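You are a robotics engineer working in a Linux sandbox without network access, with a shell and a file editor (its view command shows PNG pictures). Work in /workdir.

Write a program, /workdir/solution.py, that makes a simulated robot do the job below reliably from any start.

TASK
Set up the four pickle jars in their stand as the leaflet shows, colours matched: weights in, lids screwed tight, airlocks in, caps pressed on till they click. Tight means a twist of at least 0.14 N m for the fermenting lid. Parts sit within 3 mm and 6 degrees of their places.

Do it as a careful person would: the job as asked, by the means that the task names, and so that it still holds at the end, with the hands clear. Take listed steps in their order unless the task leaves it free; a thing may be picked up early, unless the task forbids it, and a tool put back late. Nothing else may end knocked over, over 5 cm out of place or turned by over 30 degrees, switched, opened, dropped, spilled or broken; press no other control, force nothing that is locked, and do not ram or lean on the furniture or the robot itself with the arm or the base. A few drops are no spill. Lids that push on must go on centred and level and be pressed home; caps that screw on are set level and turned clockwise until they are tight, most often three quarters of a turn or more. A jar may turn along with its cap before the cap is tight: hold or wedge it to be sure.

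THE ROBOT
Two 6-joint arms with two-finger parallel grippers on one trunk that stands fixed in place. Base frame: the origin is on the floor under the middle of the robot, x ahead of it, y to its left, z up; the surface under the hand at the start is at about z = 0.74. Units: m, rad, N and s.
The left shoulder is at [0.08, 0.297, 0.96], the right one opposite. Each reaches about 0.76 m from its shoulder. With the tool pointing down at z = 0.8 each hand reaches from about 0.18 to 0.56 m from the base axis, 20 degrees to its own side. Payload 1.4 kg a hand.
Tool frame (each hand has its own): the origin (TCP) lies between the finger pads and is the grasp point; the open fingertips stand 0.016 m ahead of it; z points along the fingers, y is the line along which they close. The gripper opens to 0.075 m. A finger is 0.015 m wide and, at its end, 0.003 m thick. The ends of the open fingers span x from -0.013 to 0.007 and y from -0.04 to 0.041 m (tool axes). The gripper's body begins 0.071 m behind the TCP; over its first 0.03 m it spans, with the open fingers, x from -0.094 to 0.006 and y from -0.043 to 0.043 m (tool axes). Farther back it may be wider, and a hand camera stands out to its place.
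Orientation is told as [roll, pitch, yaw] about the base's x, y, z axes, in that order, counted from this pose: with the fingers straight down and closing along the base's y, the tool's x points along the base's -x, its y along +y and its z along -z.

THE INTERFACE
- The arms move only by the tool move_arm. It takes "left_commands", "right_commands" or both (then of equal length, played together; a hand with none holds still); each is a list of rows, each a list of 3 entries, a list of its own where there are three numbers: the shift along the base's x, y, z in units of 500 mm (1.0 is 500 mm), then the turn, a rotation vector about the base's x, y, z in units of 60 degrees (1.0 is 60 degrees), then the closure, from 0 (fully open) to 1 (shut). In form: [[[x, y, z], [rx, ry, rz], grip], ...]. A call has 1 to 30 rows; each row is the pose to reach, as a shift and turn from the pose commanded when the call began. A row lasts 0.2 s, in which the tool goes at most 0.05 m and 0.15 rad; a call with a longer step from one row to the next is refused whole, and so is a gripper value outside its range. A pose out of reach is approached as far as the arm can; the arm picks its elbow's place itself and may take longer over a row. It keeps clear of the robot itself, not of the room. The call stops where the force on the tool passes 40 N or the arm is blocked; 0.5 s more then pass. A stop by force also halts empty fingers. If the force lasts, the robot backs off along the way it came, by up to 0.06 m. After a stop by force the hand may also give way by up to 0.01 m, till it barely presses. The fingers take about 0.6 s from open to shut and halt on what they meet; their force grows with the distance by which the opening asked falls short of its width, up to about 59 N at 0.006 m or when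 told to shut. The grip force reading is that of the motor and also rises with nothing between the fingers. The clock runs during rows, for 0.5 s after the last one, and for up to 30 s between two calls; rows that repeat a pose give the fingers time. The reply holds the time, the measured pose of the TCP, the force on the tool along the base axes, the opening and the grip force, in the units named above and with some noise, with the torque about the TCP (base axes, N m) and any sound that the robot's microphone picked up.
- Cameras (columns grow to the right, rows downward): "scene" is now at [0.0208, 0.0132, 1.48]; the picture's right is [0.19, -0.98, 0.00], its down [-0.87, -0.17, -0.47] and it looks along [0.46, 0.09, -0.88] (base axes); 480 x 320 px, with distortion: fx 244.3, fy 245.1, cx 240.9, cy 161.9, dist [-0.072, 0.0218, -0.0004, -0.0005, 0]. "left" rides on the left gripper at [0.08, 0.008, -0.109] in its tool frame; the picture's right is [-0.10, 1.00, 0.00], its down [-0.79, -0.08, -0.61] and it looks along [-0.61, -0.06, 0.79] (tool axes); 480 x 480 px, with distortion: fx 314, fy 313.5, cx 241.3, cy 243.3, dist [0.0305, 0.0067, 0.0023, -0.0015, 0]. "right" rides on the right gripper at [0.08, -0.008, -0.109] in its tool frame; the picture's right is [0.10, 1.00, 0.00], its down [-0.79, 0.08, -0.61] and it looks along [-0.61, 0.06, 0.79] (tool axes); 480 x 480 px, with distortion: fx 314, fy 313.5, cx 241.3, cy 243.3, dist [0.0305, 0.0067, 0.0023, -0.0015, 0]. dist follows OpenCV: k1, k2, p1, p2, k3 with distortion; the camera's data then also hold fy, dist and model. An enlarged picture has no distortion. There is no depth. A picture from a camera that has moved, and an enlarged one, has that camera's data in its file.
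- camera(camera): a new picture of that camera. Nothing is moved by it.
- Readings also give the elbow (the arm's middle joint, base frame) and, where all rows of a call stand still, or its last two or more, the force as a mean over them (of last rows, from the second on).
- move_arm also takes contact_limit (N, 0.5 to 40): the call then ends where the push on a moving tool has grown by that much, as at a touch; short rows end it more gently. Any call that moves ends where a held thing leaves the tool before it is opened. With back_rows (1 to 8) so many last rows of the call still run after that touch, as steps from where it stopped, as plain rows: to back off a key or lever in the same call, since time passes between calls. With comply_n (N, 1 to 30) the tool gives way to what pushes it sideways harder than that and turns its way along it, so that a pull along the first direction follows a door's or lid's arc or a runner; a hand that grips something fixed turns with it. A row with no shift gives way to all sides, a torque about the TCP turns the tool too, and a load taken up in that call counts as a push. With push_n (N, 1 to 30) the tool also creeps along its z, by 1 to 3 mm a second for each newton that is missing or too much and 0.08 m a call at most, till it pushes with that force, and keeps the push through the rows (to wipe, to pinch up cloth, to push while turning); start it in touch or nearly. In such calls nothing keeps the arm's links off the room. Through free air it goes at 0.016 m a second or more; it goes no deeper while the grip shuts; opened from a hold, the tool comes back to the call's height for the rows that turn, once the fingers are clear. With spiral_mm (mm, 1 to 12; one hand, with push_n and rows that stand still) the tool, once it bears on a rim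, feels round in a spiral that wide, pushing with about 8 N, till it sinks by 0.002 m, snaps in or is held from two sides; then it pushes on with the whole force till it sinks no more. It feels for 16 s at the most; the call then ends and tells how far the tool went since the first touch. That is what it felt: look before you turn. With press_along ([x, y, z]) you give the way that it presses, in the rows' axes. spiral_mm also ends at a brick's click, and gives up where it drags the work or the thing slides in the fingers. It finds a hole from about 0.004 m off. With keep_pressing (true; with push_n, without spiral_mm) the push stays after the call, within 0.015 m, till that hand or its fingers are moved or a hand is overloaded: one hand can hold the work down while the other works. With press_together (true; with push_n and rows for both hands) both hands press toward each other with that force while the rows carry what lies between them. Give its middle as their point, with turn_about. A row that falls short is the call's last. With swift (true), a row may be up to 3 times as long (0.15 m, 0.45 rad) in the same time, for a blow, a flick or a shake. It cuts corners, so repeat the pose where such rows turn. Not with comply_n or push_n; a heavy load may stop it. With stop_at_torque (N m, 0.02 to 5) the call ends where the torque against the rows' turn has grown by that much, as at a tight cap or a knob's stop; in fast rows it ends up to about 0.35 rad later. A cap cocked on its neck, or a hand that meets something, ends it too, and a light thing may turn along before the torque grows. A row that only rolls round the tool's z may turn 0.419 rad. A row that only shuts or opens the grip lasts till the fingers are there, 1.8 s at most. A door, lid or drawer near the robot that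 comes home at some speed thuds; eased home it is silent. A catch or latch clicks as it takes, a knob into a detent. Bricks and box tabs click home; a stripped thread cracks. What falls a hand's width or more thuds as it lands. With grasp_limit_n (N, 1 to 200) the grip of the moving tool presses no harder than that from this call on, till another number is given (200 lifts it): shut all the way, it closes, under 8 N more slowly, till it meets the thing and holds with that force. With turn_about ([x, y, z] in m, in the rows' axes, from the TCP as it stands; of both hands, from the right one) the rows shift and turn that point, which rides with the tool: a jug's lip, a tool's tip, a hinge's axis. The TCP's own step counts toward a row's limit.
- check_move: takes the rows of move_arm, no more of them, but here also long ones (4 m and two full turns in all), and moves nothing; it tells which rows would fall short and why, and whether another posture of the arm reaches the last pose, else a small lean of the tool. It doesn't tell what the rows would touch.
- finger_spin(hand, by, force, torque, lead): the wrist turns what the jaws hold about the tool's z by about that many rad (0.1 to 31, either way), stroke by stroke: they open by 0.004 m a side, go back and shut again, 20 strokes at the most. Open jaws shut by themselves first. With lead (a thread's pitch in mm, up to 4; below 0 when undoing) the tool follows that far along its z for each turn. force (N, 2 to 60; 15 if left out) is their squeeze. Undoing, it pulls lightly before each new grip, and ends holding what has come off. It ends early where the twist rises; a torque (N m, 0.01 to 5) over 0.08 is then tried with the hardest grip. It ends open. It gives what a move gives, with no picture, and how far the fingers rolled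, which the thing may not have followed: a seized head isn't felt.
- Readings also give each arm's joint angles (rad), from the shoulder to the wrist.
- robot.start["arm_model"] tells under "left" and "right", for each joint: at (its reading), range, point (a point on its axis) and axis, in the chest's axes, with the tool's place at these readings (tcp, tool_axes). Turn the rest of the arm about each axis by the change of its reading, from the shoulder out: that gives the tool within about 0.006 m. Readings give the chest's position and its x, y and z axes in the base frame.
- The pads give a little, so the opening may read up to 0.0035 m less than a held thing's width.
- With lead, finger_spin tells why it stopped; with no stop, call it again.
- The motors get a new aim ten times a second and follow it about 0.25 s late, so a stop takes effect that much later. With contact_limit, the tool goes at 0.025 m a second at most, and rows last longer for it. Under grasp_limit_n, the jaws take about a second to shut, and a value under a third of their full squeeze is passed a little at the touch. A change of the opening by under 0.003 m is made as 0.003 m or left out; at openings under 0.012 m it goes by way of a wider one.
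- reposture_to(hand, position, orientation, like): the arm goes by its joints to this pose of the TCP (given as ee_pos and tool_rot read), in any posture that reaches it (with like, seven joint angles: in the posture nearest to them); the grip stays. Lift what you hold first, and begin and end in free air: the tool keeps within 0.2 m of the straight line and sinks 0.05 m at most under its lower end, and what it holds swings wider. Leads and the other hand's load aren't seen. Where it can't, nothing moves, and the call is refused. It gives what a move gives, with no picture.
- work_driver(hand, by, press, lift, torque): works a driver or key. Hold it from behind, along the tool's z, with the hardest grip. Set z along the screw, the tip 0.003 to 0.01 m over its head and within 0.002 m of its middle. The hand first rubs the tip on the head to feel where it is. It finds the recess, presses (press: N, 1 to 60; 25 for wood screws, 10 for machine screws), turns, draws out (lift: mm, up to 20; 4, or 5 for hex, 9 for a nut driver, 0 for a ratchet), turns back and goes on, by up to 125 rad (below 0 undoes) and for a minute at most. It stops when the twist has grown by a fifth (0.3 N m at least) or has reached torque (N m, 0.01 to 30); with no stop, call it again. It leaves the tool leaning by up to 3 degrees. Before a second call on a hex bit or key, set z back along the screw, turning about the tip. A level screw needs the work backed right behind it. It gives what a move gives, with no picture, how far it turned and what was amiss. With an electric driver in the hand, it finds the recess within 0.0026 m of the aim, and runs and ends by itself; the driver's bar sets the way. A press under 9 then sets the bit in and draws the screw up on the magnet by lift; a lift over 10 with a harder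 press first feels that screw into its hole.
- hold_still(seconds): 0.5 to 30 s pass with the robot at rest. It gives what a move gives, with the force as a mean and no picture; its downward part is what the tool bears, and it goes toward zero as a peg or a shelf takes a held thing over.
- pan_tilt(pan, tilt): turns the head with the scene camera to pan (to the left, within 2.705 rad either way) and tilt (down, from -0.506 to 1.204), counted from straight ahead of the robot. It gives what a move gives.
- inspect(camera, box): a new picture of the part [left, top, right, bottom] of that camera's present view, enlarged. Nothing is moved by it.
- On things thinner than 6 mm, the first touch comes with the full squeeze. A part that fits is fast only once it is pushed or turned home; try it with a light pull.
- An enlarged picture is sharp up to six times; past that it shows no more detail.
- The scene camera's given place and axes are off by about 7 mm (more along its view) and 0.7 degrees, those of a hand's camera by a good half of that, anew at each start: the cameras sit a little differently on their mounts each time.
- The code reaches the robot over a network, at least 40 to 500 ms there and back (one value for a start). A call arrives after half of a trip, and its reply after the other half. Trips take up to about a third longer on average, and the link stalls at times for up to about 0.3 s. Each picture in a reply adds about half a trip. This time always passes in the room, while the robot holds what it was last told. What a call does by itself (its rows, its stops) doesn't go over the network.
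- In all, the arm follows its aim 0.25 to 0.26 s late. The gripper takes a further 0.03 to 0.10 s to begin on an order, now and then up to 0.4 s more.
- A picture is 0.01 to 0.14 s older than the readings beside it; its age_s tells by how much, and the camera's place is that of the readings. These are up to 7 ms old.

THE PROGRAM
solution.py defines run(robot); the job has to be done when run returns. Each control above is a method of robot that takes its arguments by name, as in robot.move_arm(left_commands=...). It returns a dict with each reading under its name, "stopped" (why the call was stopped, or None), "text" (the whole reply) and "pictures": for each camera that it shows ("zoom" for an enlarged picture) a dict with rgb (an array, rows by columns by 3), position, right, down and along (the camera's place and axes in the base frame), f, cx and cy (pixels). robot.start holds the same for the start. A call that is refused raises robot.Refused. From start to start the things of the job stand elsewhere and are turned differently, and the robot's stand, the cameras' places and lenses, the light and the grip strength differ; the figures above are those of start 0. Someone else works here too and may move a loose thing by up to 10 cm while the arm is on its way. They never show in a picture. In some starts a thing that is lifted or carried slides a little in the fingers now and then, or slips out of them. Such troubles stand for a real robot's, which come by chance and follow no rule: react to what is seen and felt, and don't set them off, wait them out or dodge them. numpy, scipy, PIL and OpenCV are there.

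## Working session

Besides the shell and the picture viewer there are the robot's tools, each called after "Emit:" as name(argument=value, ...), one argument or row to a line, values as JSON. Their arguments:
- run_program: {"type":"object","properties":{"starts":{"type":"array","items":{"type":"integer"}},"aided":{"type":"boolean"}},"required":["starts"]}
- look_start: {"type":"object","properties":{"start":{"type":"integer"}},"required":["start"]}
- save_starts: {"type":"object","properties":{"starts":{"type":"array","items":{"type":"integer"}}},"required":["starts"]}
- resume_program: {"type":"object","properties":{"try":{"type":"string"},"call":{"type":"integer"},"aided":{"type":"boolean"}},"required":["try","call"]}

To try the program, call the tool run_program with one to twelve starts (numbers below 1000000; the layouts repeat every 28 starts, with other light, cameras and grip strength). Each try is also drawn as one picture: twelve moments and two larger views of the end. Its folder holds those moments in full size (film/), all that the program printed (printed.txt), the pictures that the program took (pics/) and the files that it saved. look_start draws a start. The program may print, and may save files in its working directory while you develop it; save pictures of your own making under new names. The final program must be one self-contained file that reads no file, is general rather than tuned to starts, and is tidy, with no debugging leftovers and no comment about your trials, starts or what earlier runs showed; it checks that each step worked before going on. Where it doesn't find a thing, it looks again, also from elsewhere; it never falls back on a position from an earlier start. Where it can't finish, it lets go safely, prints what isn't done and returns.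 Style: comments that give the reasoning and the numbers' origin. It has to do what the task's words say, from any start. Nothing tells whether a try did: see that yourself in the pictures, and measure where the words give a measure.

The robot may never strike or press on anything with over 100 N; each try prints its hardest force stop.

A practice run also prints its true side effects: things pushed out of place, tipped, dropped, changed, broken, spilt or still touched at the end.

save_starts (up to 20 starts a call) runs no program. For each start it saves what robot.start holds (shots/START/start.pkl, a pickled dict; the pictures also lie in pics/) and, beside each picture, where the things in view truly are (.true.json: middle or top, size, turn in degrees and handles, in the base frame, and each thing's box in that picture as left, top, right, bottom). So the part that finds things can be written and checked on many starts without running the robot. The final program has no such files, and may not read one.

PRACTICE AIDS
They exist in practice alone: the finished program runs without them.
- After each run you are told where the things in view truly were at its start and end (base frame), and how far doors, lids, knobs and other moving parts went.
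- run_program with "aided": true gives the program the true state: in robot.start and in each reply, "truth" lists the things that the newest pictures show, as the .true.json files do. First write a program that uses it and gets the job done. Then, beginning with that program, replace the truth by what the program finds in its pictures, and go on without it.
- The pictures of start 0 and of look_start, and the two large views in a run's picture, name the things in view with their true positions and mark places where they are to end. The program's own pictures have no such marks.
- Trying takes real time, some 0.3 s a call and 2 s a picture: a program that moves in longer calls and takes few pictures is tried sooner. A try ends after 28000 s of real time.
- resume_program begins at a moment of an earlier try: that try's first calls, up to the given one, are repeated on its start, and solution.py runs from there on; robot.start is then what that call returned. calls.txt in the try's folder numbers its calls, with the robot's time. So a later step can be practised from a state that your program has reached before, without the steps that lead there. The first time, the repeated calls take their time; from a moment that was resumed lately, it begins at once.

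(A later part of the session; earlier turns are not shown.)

View /tmp/m.png

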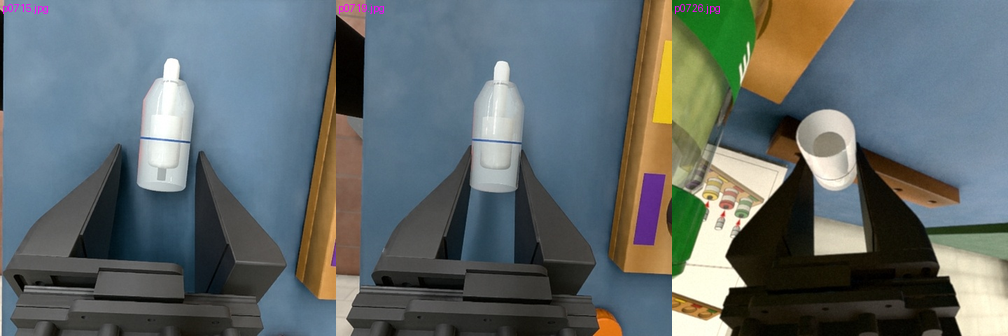

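```bash
cd /workdir && cat src/a_base.py src/b_shapes.py src/c_vision.py; sed -n '1,/^class ArmModel/p' src/e_world.py;  sed -n '1,/^class Block/p' src/f_survey.py
```

```text
import collections
import copy
import functools
import itertools

import cv2
import numpy as np
from scipy.spatial.transform import Rotation

TABLE_Z = 0.74
UP = np.array([0.0, 0.0, 1.0])
EYE = np.eye(3)
DEG = np.pi / 180
COLOURS = ("green", "red", "yellow", "purple")  # the stand's labels, in their order
TOOL_DOWN = np.diag([-1.0, 1.0, -1.0])  # the tool's axes at roll = pitch = yaw = 0


def rot(vector):
    return Rotation.from_rotvec(vector).as_matrix()


def rotvec(matrix):
    return Rotation.from_matrix(matrix).as_rotvec()


def norm(vector):
    return float(np.linalg.norm(vector))


def unit(vectors):
    return vectors / (np.linalg.norm(vectors, axis=-1, keepdims=True) + 1e-12)


def skew(v):
    return np.array([[0, -v[2], v[1]], [v[2], 0, -v[0]], [-v[1], v[0], 0.0]])


def swing(a, b):
    """The smallest turn (a rotation vector) that takes direction a to direction b."""
    axis = np.cross(a, b)
    return unit(axis) * np.arctan2(norm(axis), a @ b)


class Pose:
    """A rigid frame: origin p and axes R (in columns)."""

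    def __init__(self, p=(0, 0, 0), R=EYE):
        self.p, self.R = np.array(p, float), np.array(R, float)

    def __matmul__(self, other):
        return Pose(self.p + self.R @ other.p, self.R @ other.R)

    def __call__(self, points):
        return np.asarray(points) @ self.R.T + self.p

    @property
    def z(self):
        return self.R[:, 2]

    def inv(self):
        return Pose(-self.R.T @ self.p, self.R.T)

    def moved(self, shift, turn=None):
        """Shifted, and turned about its own origin; both in the outer frame's axes."""
        return Pose(self.p + shift, self.R if turn is None else rot(turn) @ self.R)

    def nudged(self, twist):
        return self.moved(twist[:3], twist[3:])

    def twist_to(self, other):
        return np.r_[other.p - self.p, rotvec(other.R @ self.R.T)]

    def turned_about(self, point, turn):
        R = rot(turn)
        return Pose(point + R @ (self.p - point), R @ self.R)


# ------------------------------------------------------------------------------------------------
# What the things look like. Sizes are measured in enlarged pictures; a thing's frame has its
# origin in the middle of its foot and z along its axis.
# ------------------------------------------------------------------------------------------------

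PAINT = {"green": (48, 158, 72), "red": (215, 40, 40), "yellow": (245, 215, 70),
         "purple": (120, 50, 190), "orange": (245, 140, 55), "table": (100, 140, 185),
         "wood": (230, 175, 110), "clay": (228, 208, 178), "black": (38, 38, 42),
         "rack": (158, 112, 56), "white": (235, 238, 240),
         "ring": (45, 85, 150), "wall": (225, 228, 230)}
PICKLE = {"green": (190, 212, 150), "red": (225, 170, 178), "yellow": (228, 155, 85),
          "purple": (130, 58, 105)}
SHADE = 0.68  # walls look about this much darker than tops

HEIGHT = {"jar": 0.095, "weight": 0.023, "lid": 0.026, "airlock": 0.074, "cap": 0.013}
RADIUS = {"jar": 0.028, "weight": 0.0215, "lid": 0.030, "airlock": 0.015, "cap": 0.018}

STAND_LOW, STAND_HIGH = np.array([-0.185, -0.056, 0.003]), np.array([0.185, 0.042, 0.0261])
RACK_LOW, RACK_HIGH = np.array([-0.115, -0.022, 0.0]), np.array([0.115, 0.022, 0.018])
POCKET_X = dict(zip(COLOURS, (-0.135, -0.045, 0.045, 0.135)))
POCKET_R = 0.0291
LABEL_Y, LABEL_HALF = -0.0435, (0.027, 0.008)


@functools.lru_cache(None)
def solids(kind, colour):
    """A round thing as cone frusta: (lower radius, upper radius, lower z, upper z, wall colour,
    end colour or None for a sleeve, how much it hides)."""
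    def bevelled(r, z0, z1, paint):
        paint = np.array(paint, float)
        return [(r, r, z0, z1 - 0.0008, SHADE * paint, paint, 1), (r, r - 0.0008, z1 - 0.0008, z1, paint, paint, 1)]

    if kind == "jar":  # the glass hardly shows; the pickles and the band do
        pickle = np.array(PICKLE[colour], float)
        return [(0.0245, 0.0249, 0.0015, 0.0697, 0.5 * pickle + (15, 35, 40), pickle, 1),
                (0.0281, 0.0281, 0.0298, 0.0536, 0.8 * np.array(PAINT[colour]), None, 1)]
    if kind == "weight":
        clay = np.array(PAINT["clay"], float)
        return [(0.0216, 0.0216, 0.001, 0.0085, SHADE * clay, clay, 1)] + bevelled(0.007, 0.0085, 0.023, clay)
    if kind == "lid":
        return bevelled(0.030, 0.0, 0.016, PAINT[colour]) + bevelled(0.0102, 0.016, 0.026, PAINT["black"])
    if kind == "cap":
        return bevelled(0.018, 0.0003, 0.0129, PAINT["orange"])
    white = np.array(PAINT["white"], float)  # an airlock: stem, inner bell, blue ring, clear shell
    return [(0.0044, 0.0044, 0.0004, 0.0116, 0.65 * white, 0.65 * white, 1),
            (0.0095, 0.0095, 0.032, 0.060, 0.85 * white, white, 1),
            (0.015, 0.015, 0.0444, 0.0457, np.array(PAINT["ring"], float), None, 1),
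            (0.009, 0.0149, 0.0116, 0.0234, 0.9 * white, None, 0.35),
            (0.0149, 0.0148, 0.0234, 0.0736, 0.9 * white, white, 0.35)]


def outline(kind, colour, eye, spacing):
    """Points, tangents (own frame) along all that may show as an edge from eye."""
    points, tangents, tags = [], [], []

    def line(a, b, tag):
        a, b = np.array(a, float), np.array(b, float)
        n = max(1, round(norm(b - a) / spacing))
        points.append(a + (np.arange(n)[:, None] + 0.5) / n * (b - a))
        tangents.append(np.tile(unit(b - a), (n, 1)))
        tags.append(np.tile(tag, (n, 1)))

    def ring(x, r, z, tag):
        n = max(8, round(2 * np.pi * r / spacing))
        c, s = np.cos(np.arange(n) * 2 * np.pi / n), np.sin(np.arange(n) * 2 * np.pi / n)
        points.append(np.c_[x + r * c, r * s, np.full(n, z)])
        tangents.append(np.c_[-s, c, np.zeros(n)])
        tags.append(np.tile(tag, (n, 1)))

    def rectangle(x0, y0, x1, y1, z, tag):
        corners = [(x0, y0, z), (x1, y0, z), (x1, y1, z), (x0, y1, z)]
        for i in range(4):
            line(corners[i - 1], corners[i], (tag, i))

    if kind == "stand":
        top = STAND_HIGH[2]
        rectangle(*STAND_LOW[:2], *STAND_HIGH[:2], top, 0)
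        for x in POCKET_X.values():
            rectangle(x - LABEL_HALF[0], LABEL_Y - LABEL_HALF[1], x + LABEL_HALF[0], LABEL_Y + LABEL_HALF[1], top, 1)
            ring(x, POCKET_R, top, (2, 0))
    else:
        for i, (r0, r1, z0, z1, *_) in enumerate(solids(kind, colour)):
            ring(0, r0, z0, (i, 0))
            ring(0, r1, z1, (i, 1))
            # A wall's silhouette lies where the plane through the eye touches it.
            reach = (r0 + (r1 - r0) * (eye[2] - z0) / (z1 - z0)) / (norm(eye[:2]) + 1e-9)
            if abs(reach) < 1 and z1 - z0 > 0.003:
                for a in np.arctan2(eye[1], eye[0]) + np.array([-1, 1]) * np.arccos(reach):
                    line((r0 * np.cos(a), r0 * np.sin(a), z0), (r1 * np.cos(a), r1 * np.sin(a), z1), (i, 2))
    return np.vstack(points), np.vstack(tangents), np.vstack(tags)


def hit_frustum(o, d, r0, r1, z0, z1, closed):
    """Distances at which the rays o + t d first meet a frustum, and whether at an end."""
    k = (r1 - r0) / (z1 - z0)
    rho = r0 + k * (o[2] - z0)
    a = d[:, 0] ** 2 + d[:, 1] ** 2 - (k * d[:, 2]) ** 2
    b = o[0] * d[:, 0] + o[1] * d[:, 1] - k * d[:, 2] * rho
    disc = b * b - a * (o[0] ** 2 + o[1] ** 2 - rho ** 2)
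    t = (-b - np.sqrt(np.abs(disc))) / (a + 1e-15)
    z = o[2] + t * d[:, 2]
    t = np.where((disc > 0) & (t > 0) & (z >= z0) & (z <= z1), t, np.inf)
    at_end = np.zeros(len(d), bool)
    if closed and not z0 < o[2] < z1:
        r, z = (r1, z1) if o[2] > z1 else (r0, z0)
        te = (z - o[2]) / (d[:, 2] + 1e-15)
        at_end = (te > 0) & ((o[0] + te * d[:, 0]) ** 2 + (o[1] + te * d[:, 1]) ** 2 < r * r)
        t = np.where(at_end, te, t)
    return t, at_end


def hit_box(o, d, low, high):
    t0, t1 = (low - o) / (d + 1e-15), (high - o) / (d + 1e-15)
    enter, leave = np.minimum(t0, t1).max(1), np.maximum(t0, t1).min(1)
    return np.where((enter < leave) & (enter > 0), enter, np.inf)


def stand_colours(points):
    colours = np.tile(np.array(PAINT["wood"], float), (len(points), 1))
    on_top = points[:, 2] > STAND_HIGH[2] - 1e-6
    for colour, x in POCKET_X.items():
        label = (np.abs(points[:, 0] - x) < LABEL_HALF[0]) & (np.abs(points[:, 1] - LABEL_Y) < LABEL_HALF[1])
        colours[label & on_top] = PAINT[colour]
        colours[np.hypot(points[:, 0] - x, points[:, 1]) < POCKET_R] *= 0.8
    colours[~on_top] *= SHADE
    return colours


def is_lying(pose):
    return abs(pose.z[2]) < 0.7


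def cast(eye, rays, scene, behind=PAINT["table"]):
    """Distance and colour of what each ray meets. scene: a list of (kind, colour, pose)."""
    depth = np.full(len(rays), np.inf)
    seen = np.zeros((len(rays), 3)) + behind
    veils = []
    for kind, colour, pose in scene:
        o, d = (eye - pose.p) @ pose.R, rays @ pose.R
        if kind == "stand":
            t = hit_box(o, d, STAND_LOW, STAND_HIGH)
            near = t < depth
            depth[near], seen[near] = t[near], stand_colours(o + t[near, None] * d[near])
            continue
        if kind == "rack":
            t = hit_box(o, d, RACK_LOW, RACK_HIGH)
            near = t < depth
            on_top = o[2] + t[near, None] * d[near, 2:] > RACK_HIGH[2] - 1e-6
            depth[near], seen[near] = t[near], np.where(on_top, 1, SHADE) * PAINT["rack"]
            continue
        middle = UP * HEIGHT[kind] / 2 - o
        if (middle @ middle - (d @ middle) ** 2).min() > RADIUS[kind] ** 2 + HEIGHT[kind] ** 2 / 4:
            continue
        for r0, r1, z0, z1, wall, end, hides in solids(kind, colour):
            t, at_end = hit_frustum(o, d, r0, r1, z0, z1, end is not None)
            paint = np.where(at_end[:, None], wall if end is None else end, wall)
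            if hides < 1:  # on its side, the shell is lit from above and looks milky
                veils.append((t, paint, 0.9 if is_lying(pose) else hides))
            else:
                near = t < depth
                depth[near], seen[near] = t[near], paint[near]
    for t, paint, hides in veils:
        near = t < depth - 2e-4
        seen[near] += hides * (paint[near] - seen[near])
    return depth, seen


# ------------------------------------------------------------------------------------------------
# Fitting those shapes to the edges in a picture.
# ------------------------------------------------------------------------------------------------

# Brightness, red - green and yellow - blue. Brightness counts less, since shadows change it.
OPPONENT = np.array([[0.3, 0.3, 0.3], [0.7, -0.7, 0.0], [0.4, 0.4, -0.8]], np.float32)


class Picture:
    """An enlarged (hence undistorted) picture. pose: the camera, with x right, y down, z ahead."""

    def __init__(self, data):
        self.rgb = np.ascontiguousarray(data["rgb"][..., :3])
        self.f, self.centre = data["f"], np.array([data["cx"], data["cy"]])
        axes = np.c_[data["right"], data["down"], data["along"]]
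        self.told = self.pose = Pose(data["position"], Rotation.from_matrix(axes).as_matrix())
        self.size = np.array(self.rgb.shape[1::-1])
        self.hidden = np.zeros(self.rgb.shape[:2], np.uint8)  # where the robot is in the way
        self.blurred, self.backdrop = {}, None

    def project(self, points):
        local = (np.asarray(points) - self.pose.p) @ self.pose.R
        return self.centre + self.f * local[..., :2] / np.maximum(local[..., 2:], 1e-3)

    def rays(self, pixels):
        flat = (np.asarray(pixels, float) - self.centre) / self.f
        return unit(np.concatenate([flat, np.ones_like(flat[..., :1])], -1) @ self.pose.R.T)

    def on_plane(self, pixels, z):
        rays = self.rays(pixels)
        return self.pose.p + rays * ((z - self.pose.p[2]) / np.minimum(rays[..., 2:], -1e-3))

    def floor(self):
        """For each pixel, the point of the table's plane that lies behind it."""
        return self.on_plane(np.stack(np.meshgrid(*map(np.arange, self.size)), -1), TABLE_Z)

    def shows(self, pixels, margin=3):
        inside = ((pixels > margin) & (pixels < self.size - 1 - margin)).all(-1)
        at = np.clip(pixels, 0, self.size - 1).astype(int)
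        return inside & (self.hidden[at[..., 1], at[..., 0]] == 0)

    def hide(self, points):
        """Mark the convex hull of these points as hidden."""
        points = points[(points - self.pose.p) @ self.pose.z > 0.015]
        if len(points) > 2:
            hull = cv2.convexHull(np.clip(self.project(points), -9000, 9000).astype(np.int32))
            cv2.fillConvexPoly(self.hidden, hull, 1)

    def sample(self, pixels, blur):
        if blur not in self.blurred:
            self.blurred[blur] = cv2.GaussianBlur(self.rgb.astype(np.float32) @ OPPONENT.T, (0, 0), blur)
        return cv2.remap(self.blurred[blur], pixels.astype(np.float32), None, cv2.INTER_LINEAR,
                         borderMode=cv2.BORDER_REPLICATE)


class Edges:
    """The edges of one thing that a picture should show, each with its expected change of colour."""

    def __init__(self, picture, kind, colour, pose, others, count=70):
        self.picture = picture
        eye = picture.pose.p
        distance = norm(pose.p - eye)
        spacing = 0.005 if kind == "stand" else 2 * np.pi * RADIUS[kind] / count
        spacing = max(spacing, 2.0 * distance / picture.f)
        points, tangents, tags = outline(kind, colour, pose.inv()(eye), spacing)
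        world = pose(points)
        pixels = picture.project(world)
        along = picture.project(world + 1e-3 * tangents @ pose.R.T) - pixels
        normals = unit(along)[:, ::-1] * [1, -1]
        # Rays just either side of each point tell whether it is an edge, and of which colours.
        scene = [(kind, colour, pose)] + others
        step = normals * 1e-4 * picture.f / distance
        sides = np.vstack([pixels + step, pixels - step])
        behind = np.tile(picture.backdrop(picture.on_plane(pixels, TABLE_Z)), (2, 1))
        depth, seen = cast(eye, picture.rays(sides), scene, behind)
        n = len(points)
        change = (seen[:n] - seen[n:]) @ OPPONENT.T
        size = np.linalg.norm(change, axis=1)
        free = np.maximum(depth[:n], depth[n:]) > np.linalg.norm(world - eye, axis=1) - 0.0015
        edge = free & (size > 12) & ((world - eye) @ picture.pose.z > 0.03)
        keep = edge & picture.shows(pixels)
        self.in_view = keep.sum() / max(edge.sum(), 1)
        self.points, self.tangents, self.tags = points[keep], tangents[keep], tags[keep]
        self.change, self.size = unit(change[keep]), size[keep]
        self.normals, self.pixels = normals[keep], pixels[keep]

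    def __len__(self):
        return len(self.points)

    def strength(self, difference):
        """How well differences of colour (edges by places by 3) agree with the expected ones."""
        part = np.einsum("ijk,ik->ij", difference, self.change)
        cosine = part / (np.linalg.norm(difference, axis=2) + 1e-6)
        return np.maximum(part, 0) * np.clip((cosine - 0.3) / 0.5, 0, 1)
< truncated lines 339-349 >
...r))
        weight = np.sqrt(self.size)
        score = weight @ np.minimum(strength / (0.4 * self.size[:, None]), 1) / weight.sum()
        best = np.argmax(score)
        return shifts[best].astype(float), float(score[best])

    def measure(self, pose, span):
        """For each edge: its offset along its normal (pixels), a weight, and the change of that
        offset with a twist of the thing."""
        picture = self.picture
        world = pose(self.points)
        pixels = picture.project(world)
        offsets = np.arange(-span - 1.5, span + 1.6, 0.5)
        at = pixels[:, None] + offsets[:, None] * self.normals[:, None]
        profile = picture.sample(at, 0.8)
        strength = self.strength(profile[:, 4:] - profile[:, :-4])
        offsets = offsets[2:-2]
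        middle = strength[:, 1:-1]
        peaks = np.where((middle >= strength[:, :-2]) & (middle > strength[:, 2:]), middle, 0)
        best = np.argmax(peaks * np.exp(-0.5 * (offsets[1:-1] / span) ** 2), 1)
        row = np.arange(len(self))
        a, b, c = (strength[row, best + i] for i in range(3))
        offset = offsets[best + 1] + 0.25 * (a - c) / np.minimum(a - 2 * b + c, -1e-6)
        peak = peaks[row, best]
        weight = np.clip((peak - 0.04 * self.size - 1.5) / 15, 0, 1) * picture.shows(pixels)
        local = (world - picture.pose.p) @ picture.pose.R
        slope = np.c_[self.normals, -(self.normals * local[:, :2]).sum(1) / local[:, 2]]
        slope = slope * (picture.f / local[:, 2:]) @ picture.pose.R.T
        return np.where(weight > 0, offset, 0), weight, np.c_[slope, np.cross(world - pose.p, slope)]


class Fit:
    """A thing's pose as a picture shows it. prior: the covariance of a twist from the guess."""

    def __init__(self, picture, kind, colour, guess, others, prior, radius):
        self.pose, self.score, self.support, self.count = guess, 0.0, 0.0, 0
        self.information, self.pull = np.zeros((6, 6)), np.zeros(6)
        edges = Edges(picture, kind, colour, guess, others)
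        self.in_view = edges.in_view
        if len(edges) < 12:
            return
        firmness = np.linalg.inv(prior + 1e-12 * np.eye(6))
        shift, self.score = edges.search(radius)
        slopes = edges.measure(guess, 1)[2]
        self.step(guess, firmness, edges.normals @ shift, np.full(len(edges), 0.2), slopes)
        coarse = max(3.0, 0.002 * picture.f / norm(guess.p - picture.pose.p))
        for i, span in enumerate((1.5 * coarse, coarse, coarse, 2.5, 2.0, 2.0)):
            if i in (0, 3):
                edges = Edges(picture, kind, colour, self.pose, others)
                if len(edges) < 12:
                    return
            offset, weight, slopes = edges.measure(self.pose, span)
            robust = weight / (1 + (offset / (0.4 * span)) ** 2)
            self.step(guess, firmness, offset, robust, slopes)
        self.edges, self.offset, self.weight = edges, offset, weight
        self.count, self.in_view = len(edges), edges.in_view
        self.score = edges.search(1.5)[1]
        self.support = float(np.mean((weight > 0.15) & (np.abs(offset) < 1.2)))

    def step(self, guess, firmness, offset, weight, slopes):
        self.information = slopes.T @ (slopes * weight[:, None])
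        pull = slopes.T @ (offset * weight)
        twist = np.linalg.solve(self.information + firmness, pull - firmness @ guess.twist_to(self.pose))
        self.pose = self.pose.nudged(twist)
        self.pull = pull - self.information @ twist


# ------------------------------------------------------------------------------------------------
# One Kalman filter holds all that is uncertain: the cameras' mounts, how each arm truly differs
# from its readings, and where each thing is, on the table or in a hand.
# ------------------------------------------------------------------------------------------------

def carried(slopes, offset):
    """Twists of a rigid body (in columns), told at a point that lies offset from the former one."""
    return np.vstack([slopes[:3] - skew(offset) @ slopes[3:], slopes[3:]])


def both(R):
    return np.kron(np.eye(2), R)


def spread(across, up, tilt, spin=0.0):
    return np.diag(np.square([across, across, up, tilt, tilt, spin]))


def in_frame(pose, sigmas):
    """The covariance of a twist that has these spreads along the axes of pose."""
    return both(pose.R) @ np.diag(np.square(sigmas)) @ both(pose.R).T


class Belief:
    SIZE = 6 + 2 * 30 + 21 * 6  # the head, two arms, the stand and twenty parts

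    def __init__(self):
        self.parts, self.used, self.cov = [], 0, np.zeros((self.SIZE, self.SIZE))

    def add(self, part, sigmas):
        slot = slice(self.used, self.used + len(sigmas))
        self.cov[slot, slot] = np.diag(np.square(sigmas))
        self.parts.append(part)
        self.used = slot.stop
        return slot

    def slopes(self, slot, block):
        slopes = np.zeros((len(block), self.SIZE))
        slopes[:, slot] = block
        return slopes

    def fade(self, slot, keep, fresh):
        """Keep that share of each of these errors, and add this covariance."""
        self.cov[slot] *= np.reshape(keep, (-1, 1))
        self.cov[:, slot] *= keep
        self.cov[slot, slot] += fresh

    def define(self, slot, slopes, fresh):
        """These errors are from now on slopes @ errors, plus new ones of this covariance."""
        rows = slopes @ self.cov
        self.cov[slot], self.cov[:, slot] = rows, rows.T
        self.cov[slot, slot] = rows @ slopes.T + fresh

    def update(self, slopes, information, pull):
        """Take in a measurement of slopes @ errors; pull is information @ what was measured."""
        cross = self.cov @ slopes.T
        gain = cross @ np.linalg.inv(np.eye(len(pull)) + information @ slopes @ cross)
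        change = gain @ pull
        self.cov -= gain @ information @ cross.T
        self.cov = (self.cov + self.cov.T) / 2
        for part in self.parts:
            part.correct(change[part.slot])


class Head:
    """The scene camera. The head stays still, so its error is one twist."""
    hand = "scene"

    def __init__(self, belief, data):
        self.belief, self.pose = belief, Picture(data).told
        self.f, self.centre, self.bend = data["f"], np.array([data["cx"], data["cy"]]), data["dist"][:2]
        self.size = np.array(data["rgb"].shape[1::-1])
        self.slot = belief.add(self, [0.008] * 3 + [0.8 * DEG] * 3)
        self.gain = np.ones(3)

    def correct(self, change):
        self.pose = self.pose.nudged(change)

    def view(self):
        return self.pose, self.belief.slopes(self.slot, np.eye(6))

    def box(self, point, zoom):
        """The part of the plain, distorted picture that lies round a point."""
        local = self.pose.inv()(point)
        flat = local[:2] / local[2]
        pixel = self.centre + self.f * flat * np.polyval([self.bend[1], self.bend[0], 1], flat @ flat)
        half = self.size / (2 * zoom)
        pixel = np.clip(pixel, half, self.size - half)
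        return [int(v) for v in np.r_[pixel - half, pixel + half]]


class Thing:
    """local is its pose in the frame of its parent: the base, the hand that holds it, or what it is seated on."""

    def __init__(self, belief, kind, colour=None):
        self.belief, self.kind, self.colour = belief, kind, colour
        self.slot = belief.add(self, np.zeros(6))
        self.local = self.parent = None  # local is None while the thing is not found
        self.seat, self.fast = None, False  # the colour of its place once it is there; screwed or clicked home
        self.turned = 0.0  # how far it has been screwed on
        self.set_aside = False  # whether it has been carried to a free place
        self.misses = 0  # how often in a row a close look has not found it

    def __str__(self):
        return " ".join(filter(None, (self.colour, self.kind)))

    def correct(self, change):
        if self.local is not None:
            self.local = self.local.nudged(change)

    @property
    def holder(self):
        return self.parent if isinstance(self.parent, ArmModel) else None

    @property
    def pose(self):
        return self.local if self.parent is None else self.parent.pose @ self.local

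    @property
    def middle(self):
        return self.pose(UP * HEIGHT.get(self.kind, 0.0) / 2)

    def frame(self):
        """Its pose, and how that changes with the errors."""
        if self.parent is None:
            return self.local, self.belief.slopes(self.slot, np.eye(6))
        origin, slopes = self.parent.frame()
        pose = origin @ self.local
        return pose, carried(slopes, pose.p - origin.p) + self.belief.slopes(self.slot, both(origin.R))

    def put(self, pose, doubt, parent=None):
        """It is now at this pose; doubt is the covariance against its parent. Both in the base frame."""
        self.parent, self.local = parent, pose if parent is None else parent.pose.inv() @ pose
        self.loosen(doubt, 0.0)

    def leave(self, pose, doubt):
        """It is let go on the table at this pose, and keeps the errors of the hand that held it."""
        origin, slopes = self.parent.frame()
        self.parent, self.local = None, pose
        self.belief.define(self.slot, carried(slopes, pose.p - origin.p), doubt)

    def forget(self):
        self.local, self.parent, self.seat, self.fast = None, None, None, False

    def loosen(self, doubt, keep=1.0):
        axes = np.eye(6) if self.parent is None else both(self.parent.pose.R)
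        self.belief.fade(self.slot, keep, axes.T @ doubt @ axes)

    def freedom(self):
        """The covariance of the ways in which it can have shifted since it was last seen."""
        if self.parent is None:
            return sliding(self.kind, self.local, 0.003)
        if not self.holder:
            return spread(0.0007, 0.0003, 0.3 * DEG)
        # Between the pads it can slide down, and pivot about the line from pad to pad, but hardly move otherwise.
        tool = self.holder.tool
        pivot = carried(np.r_[0, 0, 0, 3 * DEG * tool.R[:, 1]][:, None], self.pose.p - tool(self.holder.grasp.point))
        return spread(0, 0.003, 0) + pivot @ pivot.T + in_frame(tool, [0.0007, 0.0002, 0.0007, DEG, 0, DEG])


def sliding(kind, pose, shift):
    """The covariance of a thing that rests on the table; turning shows only on long ones."""
    turns = kind == "stand" or is_lying(pose)
    return spread(shift, 1e-4, 0.1 * DEG, turns * shift / (0.2 if kind == "stand" else 0.03))


class ArmModel:


# ------------------------------------------------------------------------------------------------
# Looking: finding things that are not yet known, and measuring those that are.
# ------------------------------------------------------------------------------------------------

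SEEN = 0.42  # the share of its edges that confirms a known thing
FOUND, KEPT = 0.48, 0.42  # the vote that proves a new one, and the one that keeps it
# For each kind: the height and the radius of the patch of colour that hints at it.
HINT = {"jar": (0.07, 0.02), "lid": (0.016, 0.028), "weight": (0.009, 0.018), "airlock": (0.046, 0.011),
        "cap": (0.013, 0.015)}


def likeness(rgb, paint):
    """From 0 to 1: how near each pixel is to a paint. Hue varies least with the light, so it counts most."""
    hue, strength, value = cv2.split(cv2.cvtColor(rgb.astype(np.float32) + 4, cv2.COLOR_RGB2HSV))
    own_hue, own_strength, own_value = cv2.cvtColor(np.float32([[paint]]) + 4, cv2.COLOR_RGB2HSV)[0, 0]
    off = (np.square(((hue - own_hue + 180) % 360 - 180) / 20 * min(1.0, own_strength / 0.45))
           + np.square((strength - own_strength) / (0.13 + 0.22 * own_strength)) + np.square(np.log(value / own_value) / 0.4))
    return np.exp(-0.5 * off)


def disc(radius):
    return cv2.getStructuringElement(cv2.MORPH_ELLIPSE, (2 * int(radius) + 1,) * 2)


def largest_patch(mask):
    count, labels, stats, _ = cv2.connectedComponentsWithStats(mask.astype(np.uint8))
    return labels == (1 + np.argmax(stats[1:, cv2.CC_STAT_AREA]) if count > 1 else -1)


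def pixels_of(mask):
    return np.argwhere(mask)[:, ::-1]


def patches(picture, paint, radius, where=True):
    """Pixels in the middle of patches of this colour and about this radius, the plainest first."""
    size = radius * picture.f / norm(picture.on_plane(picture.size * [0.5, 0.6], TABLE_Z) - picture.pose.p)
    alike = cv2.GaussianBlur(likeness(picture.rgb, paint) * ((picture.hidden == 0) & where), (0, 0), 0.55 * size)
    peaks = pixels_of((alike > 0.2) & (alike >= cv2.dilate(alike, np.ones((2 * int(size) + 1,) * 2))))
    return peaks[np.argsort(-alike[peaks[:, 1], peaks[:, 0]])]


def lying(point, heading, kind):
    """The pose of a thing on its side, with its middle over point and its top toward heading."""
    R = about(2, heading) @ about(1, np.pi / 2)
    return Pose(np.r_[point[:2], TABLE_Z + RADIUS[kind]] - R[:, 2] * HEIGHT[kind] / 2, R)


def end_for_end(kind, pose):
    """A lying thing turned round about its plainest mark, the airlock's ring or the jar's band."""
    return pose @ Pose(2 * UP * {"airlock": 0.045, "jar": 0.0417}[kind], about(0, np.pi))


def envelope(kind, margin=0.0):
    """Points round a thing's foot and top, in its own frame."""
    return np.array([[(RADIUS[kind] + margin) * np.cos(a), (RADIUS[kind] + margin) * np.sin(a), z]
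                     for a in np.arange(8) * np.pi / 4 for z in (-margin, HEIGHT[kind] + margin)])


def resting(picture, kind, pose):
    """The pose on the table that looks the same in this picture."""
    pixel = picture.project(pose(UP * HEIGHT[kind] / 2))
    if is_lying(pose):
        return lying(picture.on_plane(pixel, TABLE_Z + RADIUS[kind]), np.arctan2(*pose.z[1::-1]), kind)
    return Pose(picture.on_plane(pixel, TABLE_Z + HEIGHT[kind] / 2) - UP * HEIGHT[kind] / 2)


def agreement(picture, kind, colour, pose, others):
    """From 0 to 1: how well the colours within a thing's outline are those expected."""
    corners = picture.project(pose(envelope(kind)))
    pixels = lattice(*np.linspace(corners.min(0), corners.max(0), 24).T, [0])[:, :2]
    pixels = pixels[picture.shows(pixels)]
    if len(pixels) < 40:
        return 0.0
    rays, behind = picture.rays(pixels), picture.backdrop(picture.on_plane(pixels, TABLE_Z))
    expected = cast(picture.pose.p, rays, [(kind, colour, pose)] + others, behind)[1]
    own = np.abs(expected - cast(picture.pose.p, rays, others, behind)[1]).sum(1) > 1
    off = (picture.sample(pixels[:, None], 0.8)[:, 0] - expected @ OPPONENT.T)[own] / (45, 25, 35)
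    return float(np.exp(-0.5 * np.square(off).sum(1)).mean()) if own.any() else 0.0


def covers(picture, kind, pose, other):
    """Whether most of a thing at the other pose would show within the outline of one at this pose."""
    outlines = [cv2.convexHull(picture.project(each(envelope(kind))).astype(np.float32)) for each in (pose, other)]
    return cv2.intersectConvexConvex(*outlines)[0] > 0.6 * cv2.contourArea(outlines[1])


class Block:
```

```bash
cd /workdir && ls && wc -l src/*.py && cat mk.py
```

```text
am.py
am2.py
am3.py
ba.py
dev.py
devlib.py
dv.py
e1.py
e2.py
e3.py
e4.py
ed.py
ev.py
exp.py
fk.py
flip.py
fr.py
hb.py
kin.py
lagfit.py
mk.py
mk.sh
mont.py
ov.py
pan.py
pathchk.py
pics
rect.py
runs
shots
sn.py
solution.py
src
src_020
src_021
src_026
src_028
start0
t1.py
t10.py
t11.py
t12.py
t13.py
t2.py
t3.py
t4.py
t5.py
t6.py
t7.py
t8.py
t9.py
tb.py
tb2.py
tmp
tr.sh
ts.py
view.py
wb.py
why.py
x1.py
x2.py
x3.py
x4.py
xf.py
xg.py
xl.py
xp.py
zv.py
    75 src/a_base.py
   167 src/b_shapes.py
   171 src/c_vision.py
   113 src/d_model.py
   298 src/e_world.py
   426 src/f_survey.py
   183 src/g_control.py
   339 src/h_plan.py
   573 src/i_job.py
  2345 total
"""mk.py final | mk.py exp.py [run call]  (exp.py defines main(robot); with run+call, STATE holds the snapshot)"""
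import sys,glob,re,pickle,base64
s=''.join(open(f).read() for f in sorted(glob.glob('/workdir/src/*.py')))
if sys.argv[1]=='final':
    s=re.sub(r'^ *(trace|snapshot|check|record)\(.*\n','',s,flags=re.M)
else:
    s=s.replace('\ndef run(robot):','\ndef run_job(robot):')+open('dev.py').read()+open(sys.argv[1]).read(); n=0
    if len(sys.argv)>2:
        n=int(sys.argv[3]); s+='\nSTATE=%r\n'%base64.b64encode(pickle.load(open(f'runs/{sys.argv[2]}/states.pkl','rb'))[n]).decode()
    s+=f'\ndef run(robot): harness(robot,main,{n})\n'
compile(s,'solution.py','exec'); open('/workdir/solution.py','w').write(s)
```

```bash
cd /workdir && cat src/a_base.py && grep -n "def clearance" -A45 src/h_plan.py
```

```text
import collections
import copy
import functools
import itertools

import cv2
import numpy as np
from scipy.spatial.transform import Rotation

TABLE_Z = 0.74
UP = np.array([0.0, 0.0, 1.0])
EYE = np.eye(3)
DEG = np.pi / 180
COLOURS = ("green", "red", "yellow", "purple")  # the stand's labels, in their order
TOOL_DOWN = np.diag([-1.0, 1.0, -1.0])  # the tool's axes at roll = pitch = yaw = 0


def rot(vector):
    return Rotation.from_rotvec(vector).as_matrix()


def rotvec(matrix):
    return Rotation.from_matrix(matrix).as_rotvec()


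def norm(vector):
    return float(np.linalg.norm(vector))


def unit(vectors):
    return vectors / (np.linalg.norm(vectors, axis=-1, keepdims=True) + 1e-12)


def skew(v):
    return np.array([[0, -v[2], v[1]], [v[2], 0, -v[0]], [-v[1], v[0], 0.0]])


def swing(a, b):
    """The smallest turn (a rotation vector) that takes direction a to direction b."""
    axis = np.cross(a, b)
    return unit(axis) * np.arctan2(norm(axis), a @ b)


class Pose:
    """A rigid frame: origin p and axes R (in columns)."""

    def __init__(self, p=(0, 0, 0), R=EYE):
        self.p, self.R = np.array(p, float), np.array(R, float)

    def __matmul__(self, other):
        return Pose(self.p + self.R @ other.p, self.R @ other.R)

    def __call__(self, points):
        return np.asarray(points) @ self.R.T + self.p

    @property
    def z(self):
        return self.R[:, 2]

    def inv(self):
        return Pose(-self.R.T @ self.p, self.R.T)

    def moved(self, shift, turn=None):
        """Shifted, and turned about its own origin; both in the outer frame's axes."""
        return Pose(self.p + shift, self.R if turn is None else rot(turn) @ self.R)

    def nudged(self, twist):
        return self.moved(twist[:3], twist[3:])

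    def twist_to(self, other):
        return np.r_[other.p - self.p, rotvec(other.R @ self.R.T)]

    def turned_about(self, point, turn):
        R = rot(turn)
        return Pose(point + R @ (self.p - point), R @ self.R)
51:    def clearance(self, arm, tool, width, load=np.zeros((0, 3)), slack=0.0):
52-        """How far the hand, and the points of its load, stay from all else; -1 if out of reach."""
53-        posture = arm.posture_for(tool, slack)
54-        if posture is None:
55-            return -1.0
56-        links = np.vstack([arm.base(posture.points[2:5]), tool([-0.044, 0, -0.12])])
57-        bulk, hand = tool(BULK), np.vstack([BULK, fingers(round(width, 3))])
58-        distances = self.distances(np.vstack([links, tool(np.vstack([hand, load]))]))
59-        gap = min(distances[:4].min() - LINK_RADIUS, distances[4:].min(), bulk[:, 2].min() - TABLE_Z)
60-        if tool.p[0] < 0.32:  # the robot guards its plate by the readings, which differ from the true pose
61-            read = Posture(arm.hand, posture.q - arm.deflection(posture.q)).tool(hand)
62-            gap = min(gap, (np.abs(read) - PLATE_CORNER).max(1).min())
63-        return gap
64-
65-
66-@functools.lru_cache(None)
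67-def fingers(width):
68-    return np.vstack([finger_points(width, side) for side in (1, -1)])
69-
70-
71-class Grasp:
72-    """A hand's hold on a round thing. The fingers close square to its axis and lean from it by tilt.
73-    Only a firm hold is good for fitting; the others just bring a thing to a better place."""
74-
75-    def __init__(self, arm, kind, tilt, hold, firm=True, roll=0.0):
76-        self.arm, self.kind, self.tilt, self.hold, self.firm = arm, kind, tilt, hold, firm
77-        self.point = np.array([0.004, 0, 0.016]) + hold.depth * np.array([-0.3, 0, -0.95])  # up the finger's middle
78-        R = leaning(0.0, tilt) @ about(2, roll)
79-        self.hand = Pose(UP * hold.height - R @ self.point, R)  # the tool in the thing's frame, at heading 0
80-
81-    def __repr__(self):
82-        return f"{self.arm.hand} {self.tilt / DEG:.0f}"
83-
84-    def as_held(self):
85-        """The same hold, as the thing truly sits in the fingers."""
86-        held, hand = copy.copy(self), self.arm.held.local.inv()
87-        held.hand = Pose(R=about(2, np.arctan2(*hand.R[:2, 1]))) @ hand
88-        return held
89-
90-    def tool(self, pose, heading):
91-        return Pose(pose.p, (pose.R if is_lying(pose) else EYE) @ about(2, heading)) @ self.hand
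92-
93-    def rise(self, pose):
94-        """How far above the grasp the fingertips pass over the thing, with 12 mm to spare."""
95-        top = RADIUS[self.kind] if is_lying(pose) else HEIGHT[self.kind] - self.hold.height
96-        return top + self.hold.depth + 0.012
```

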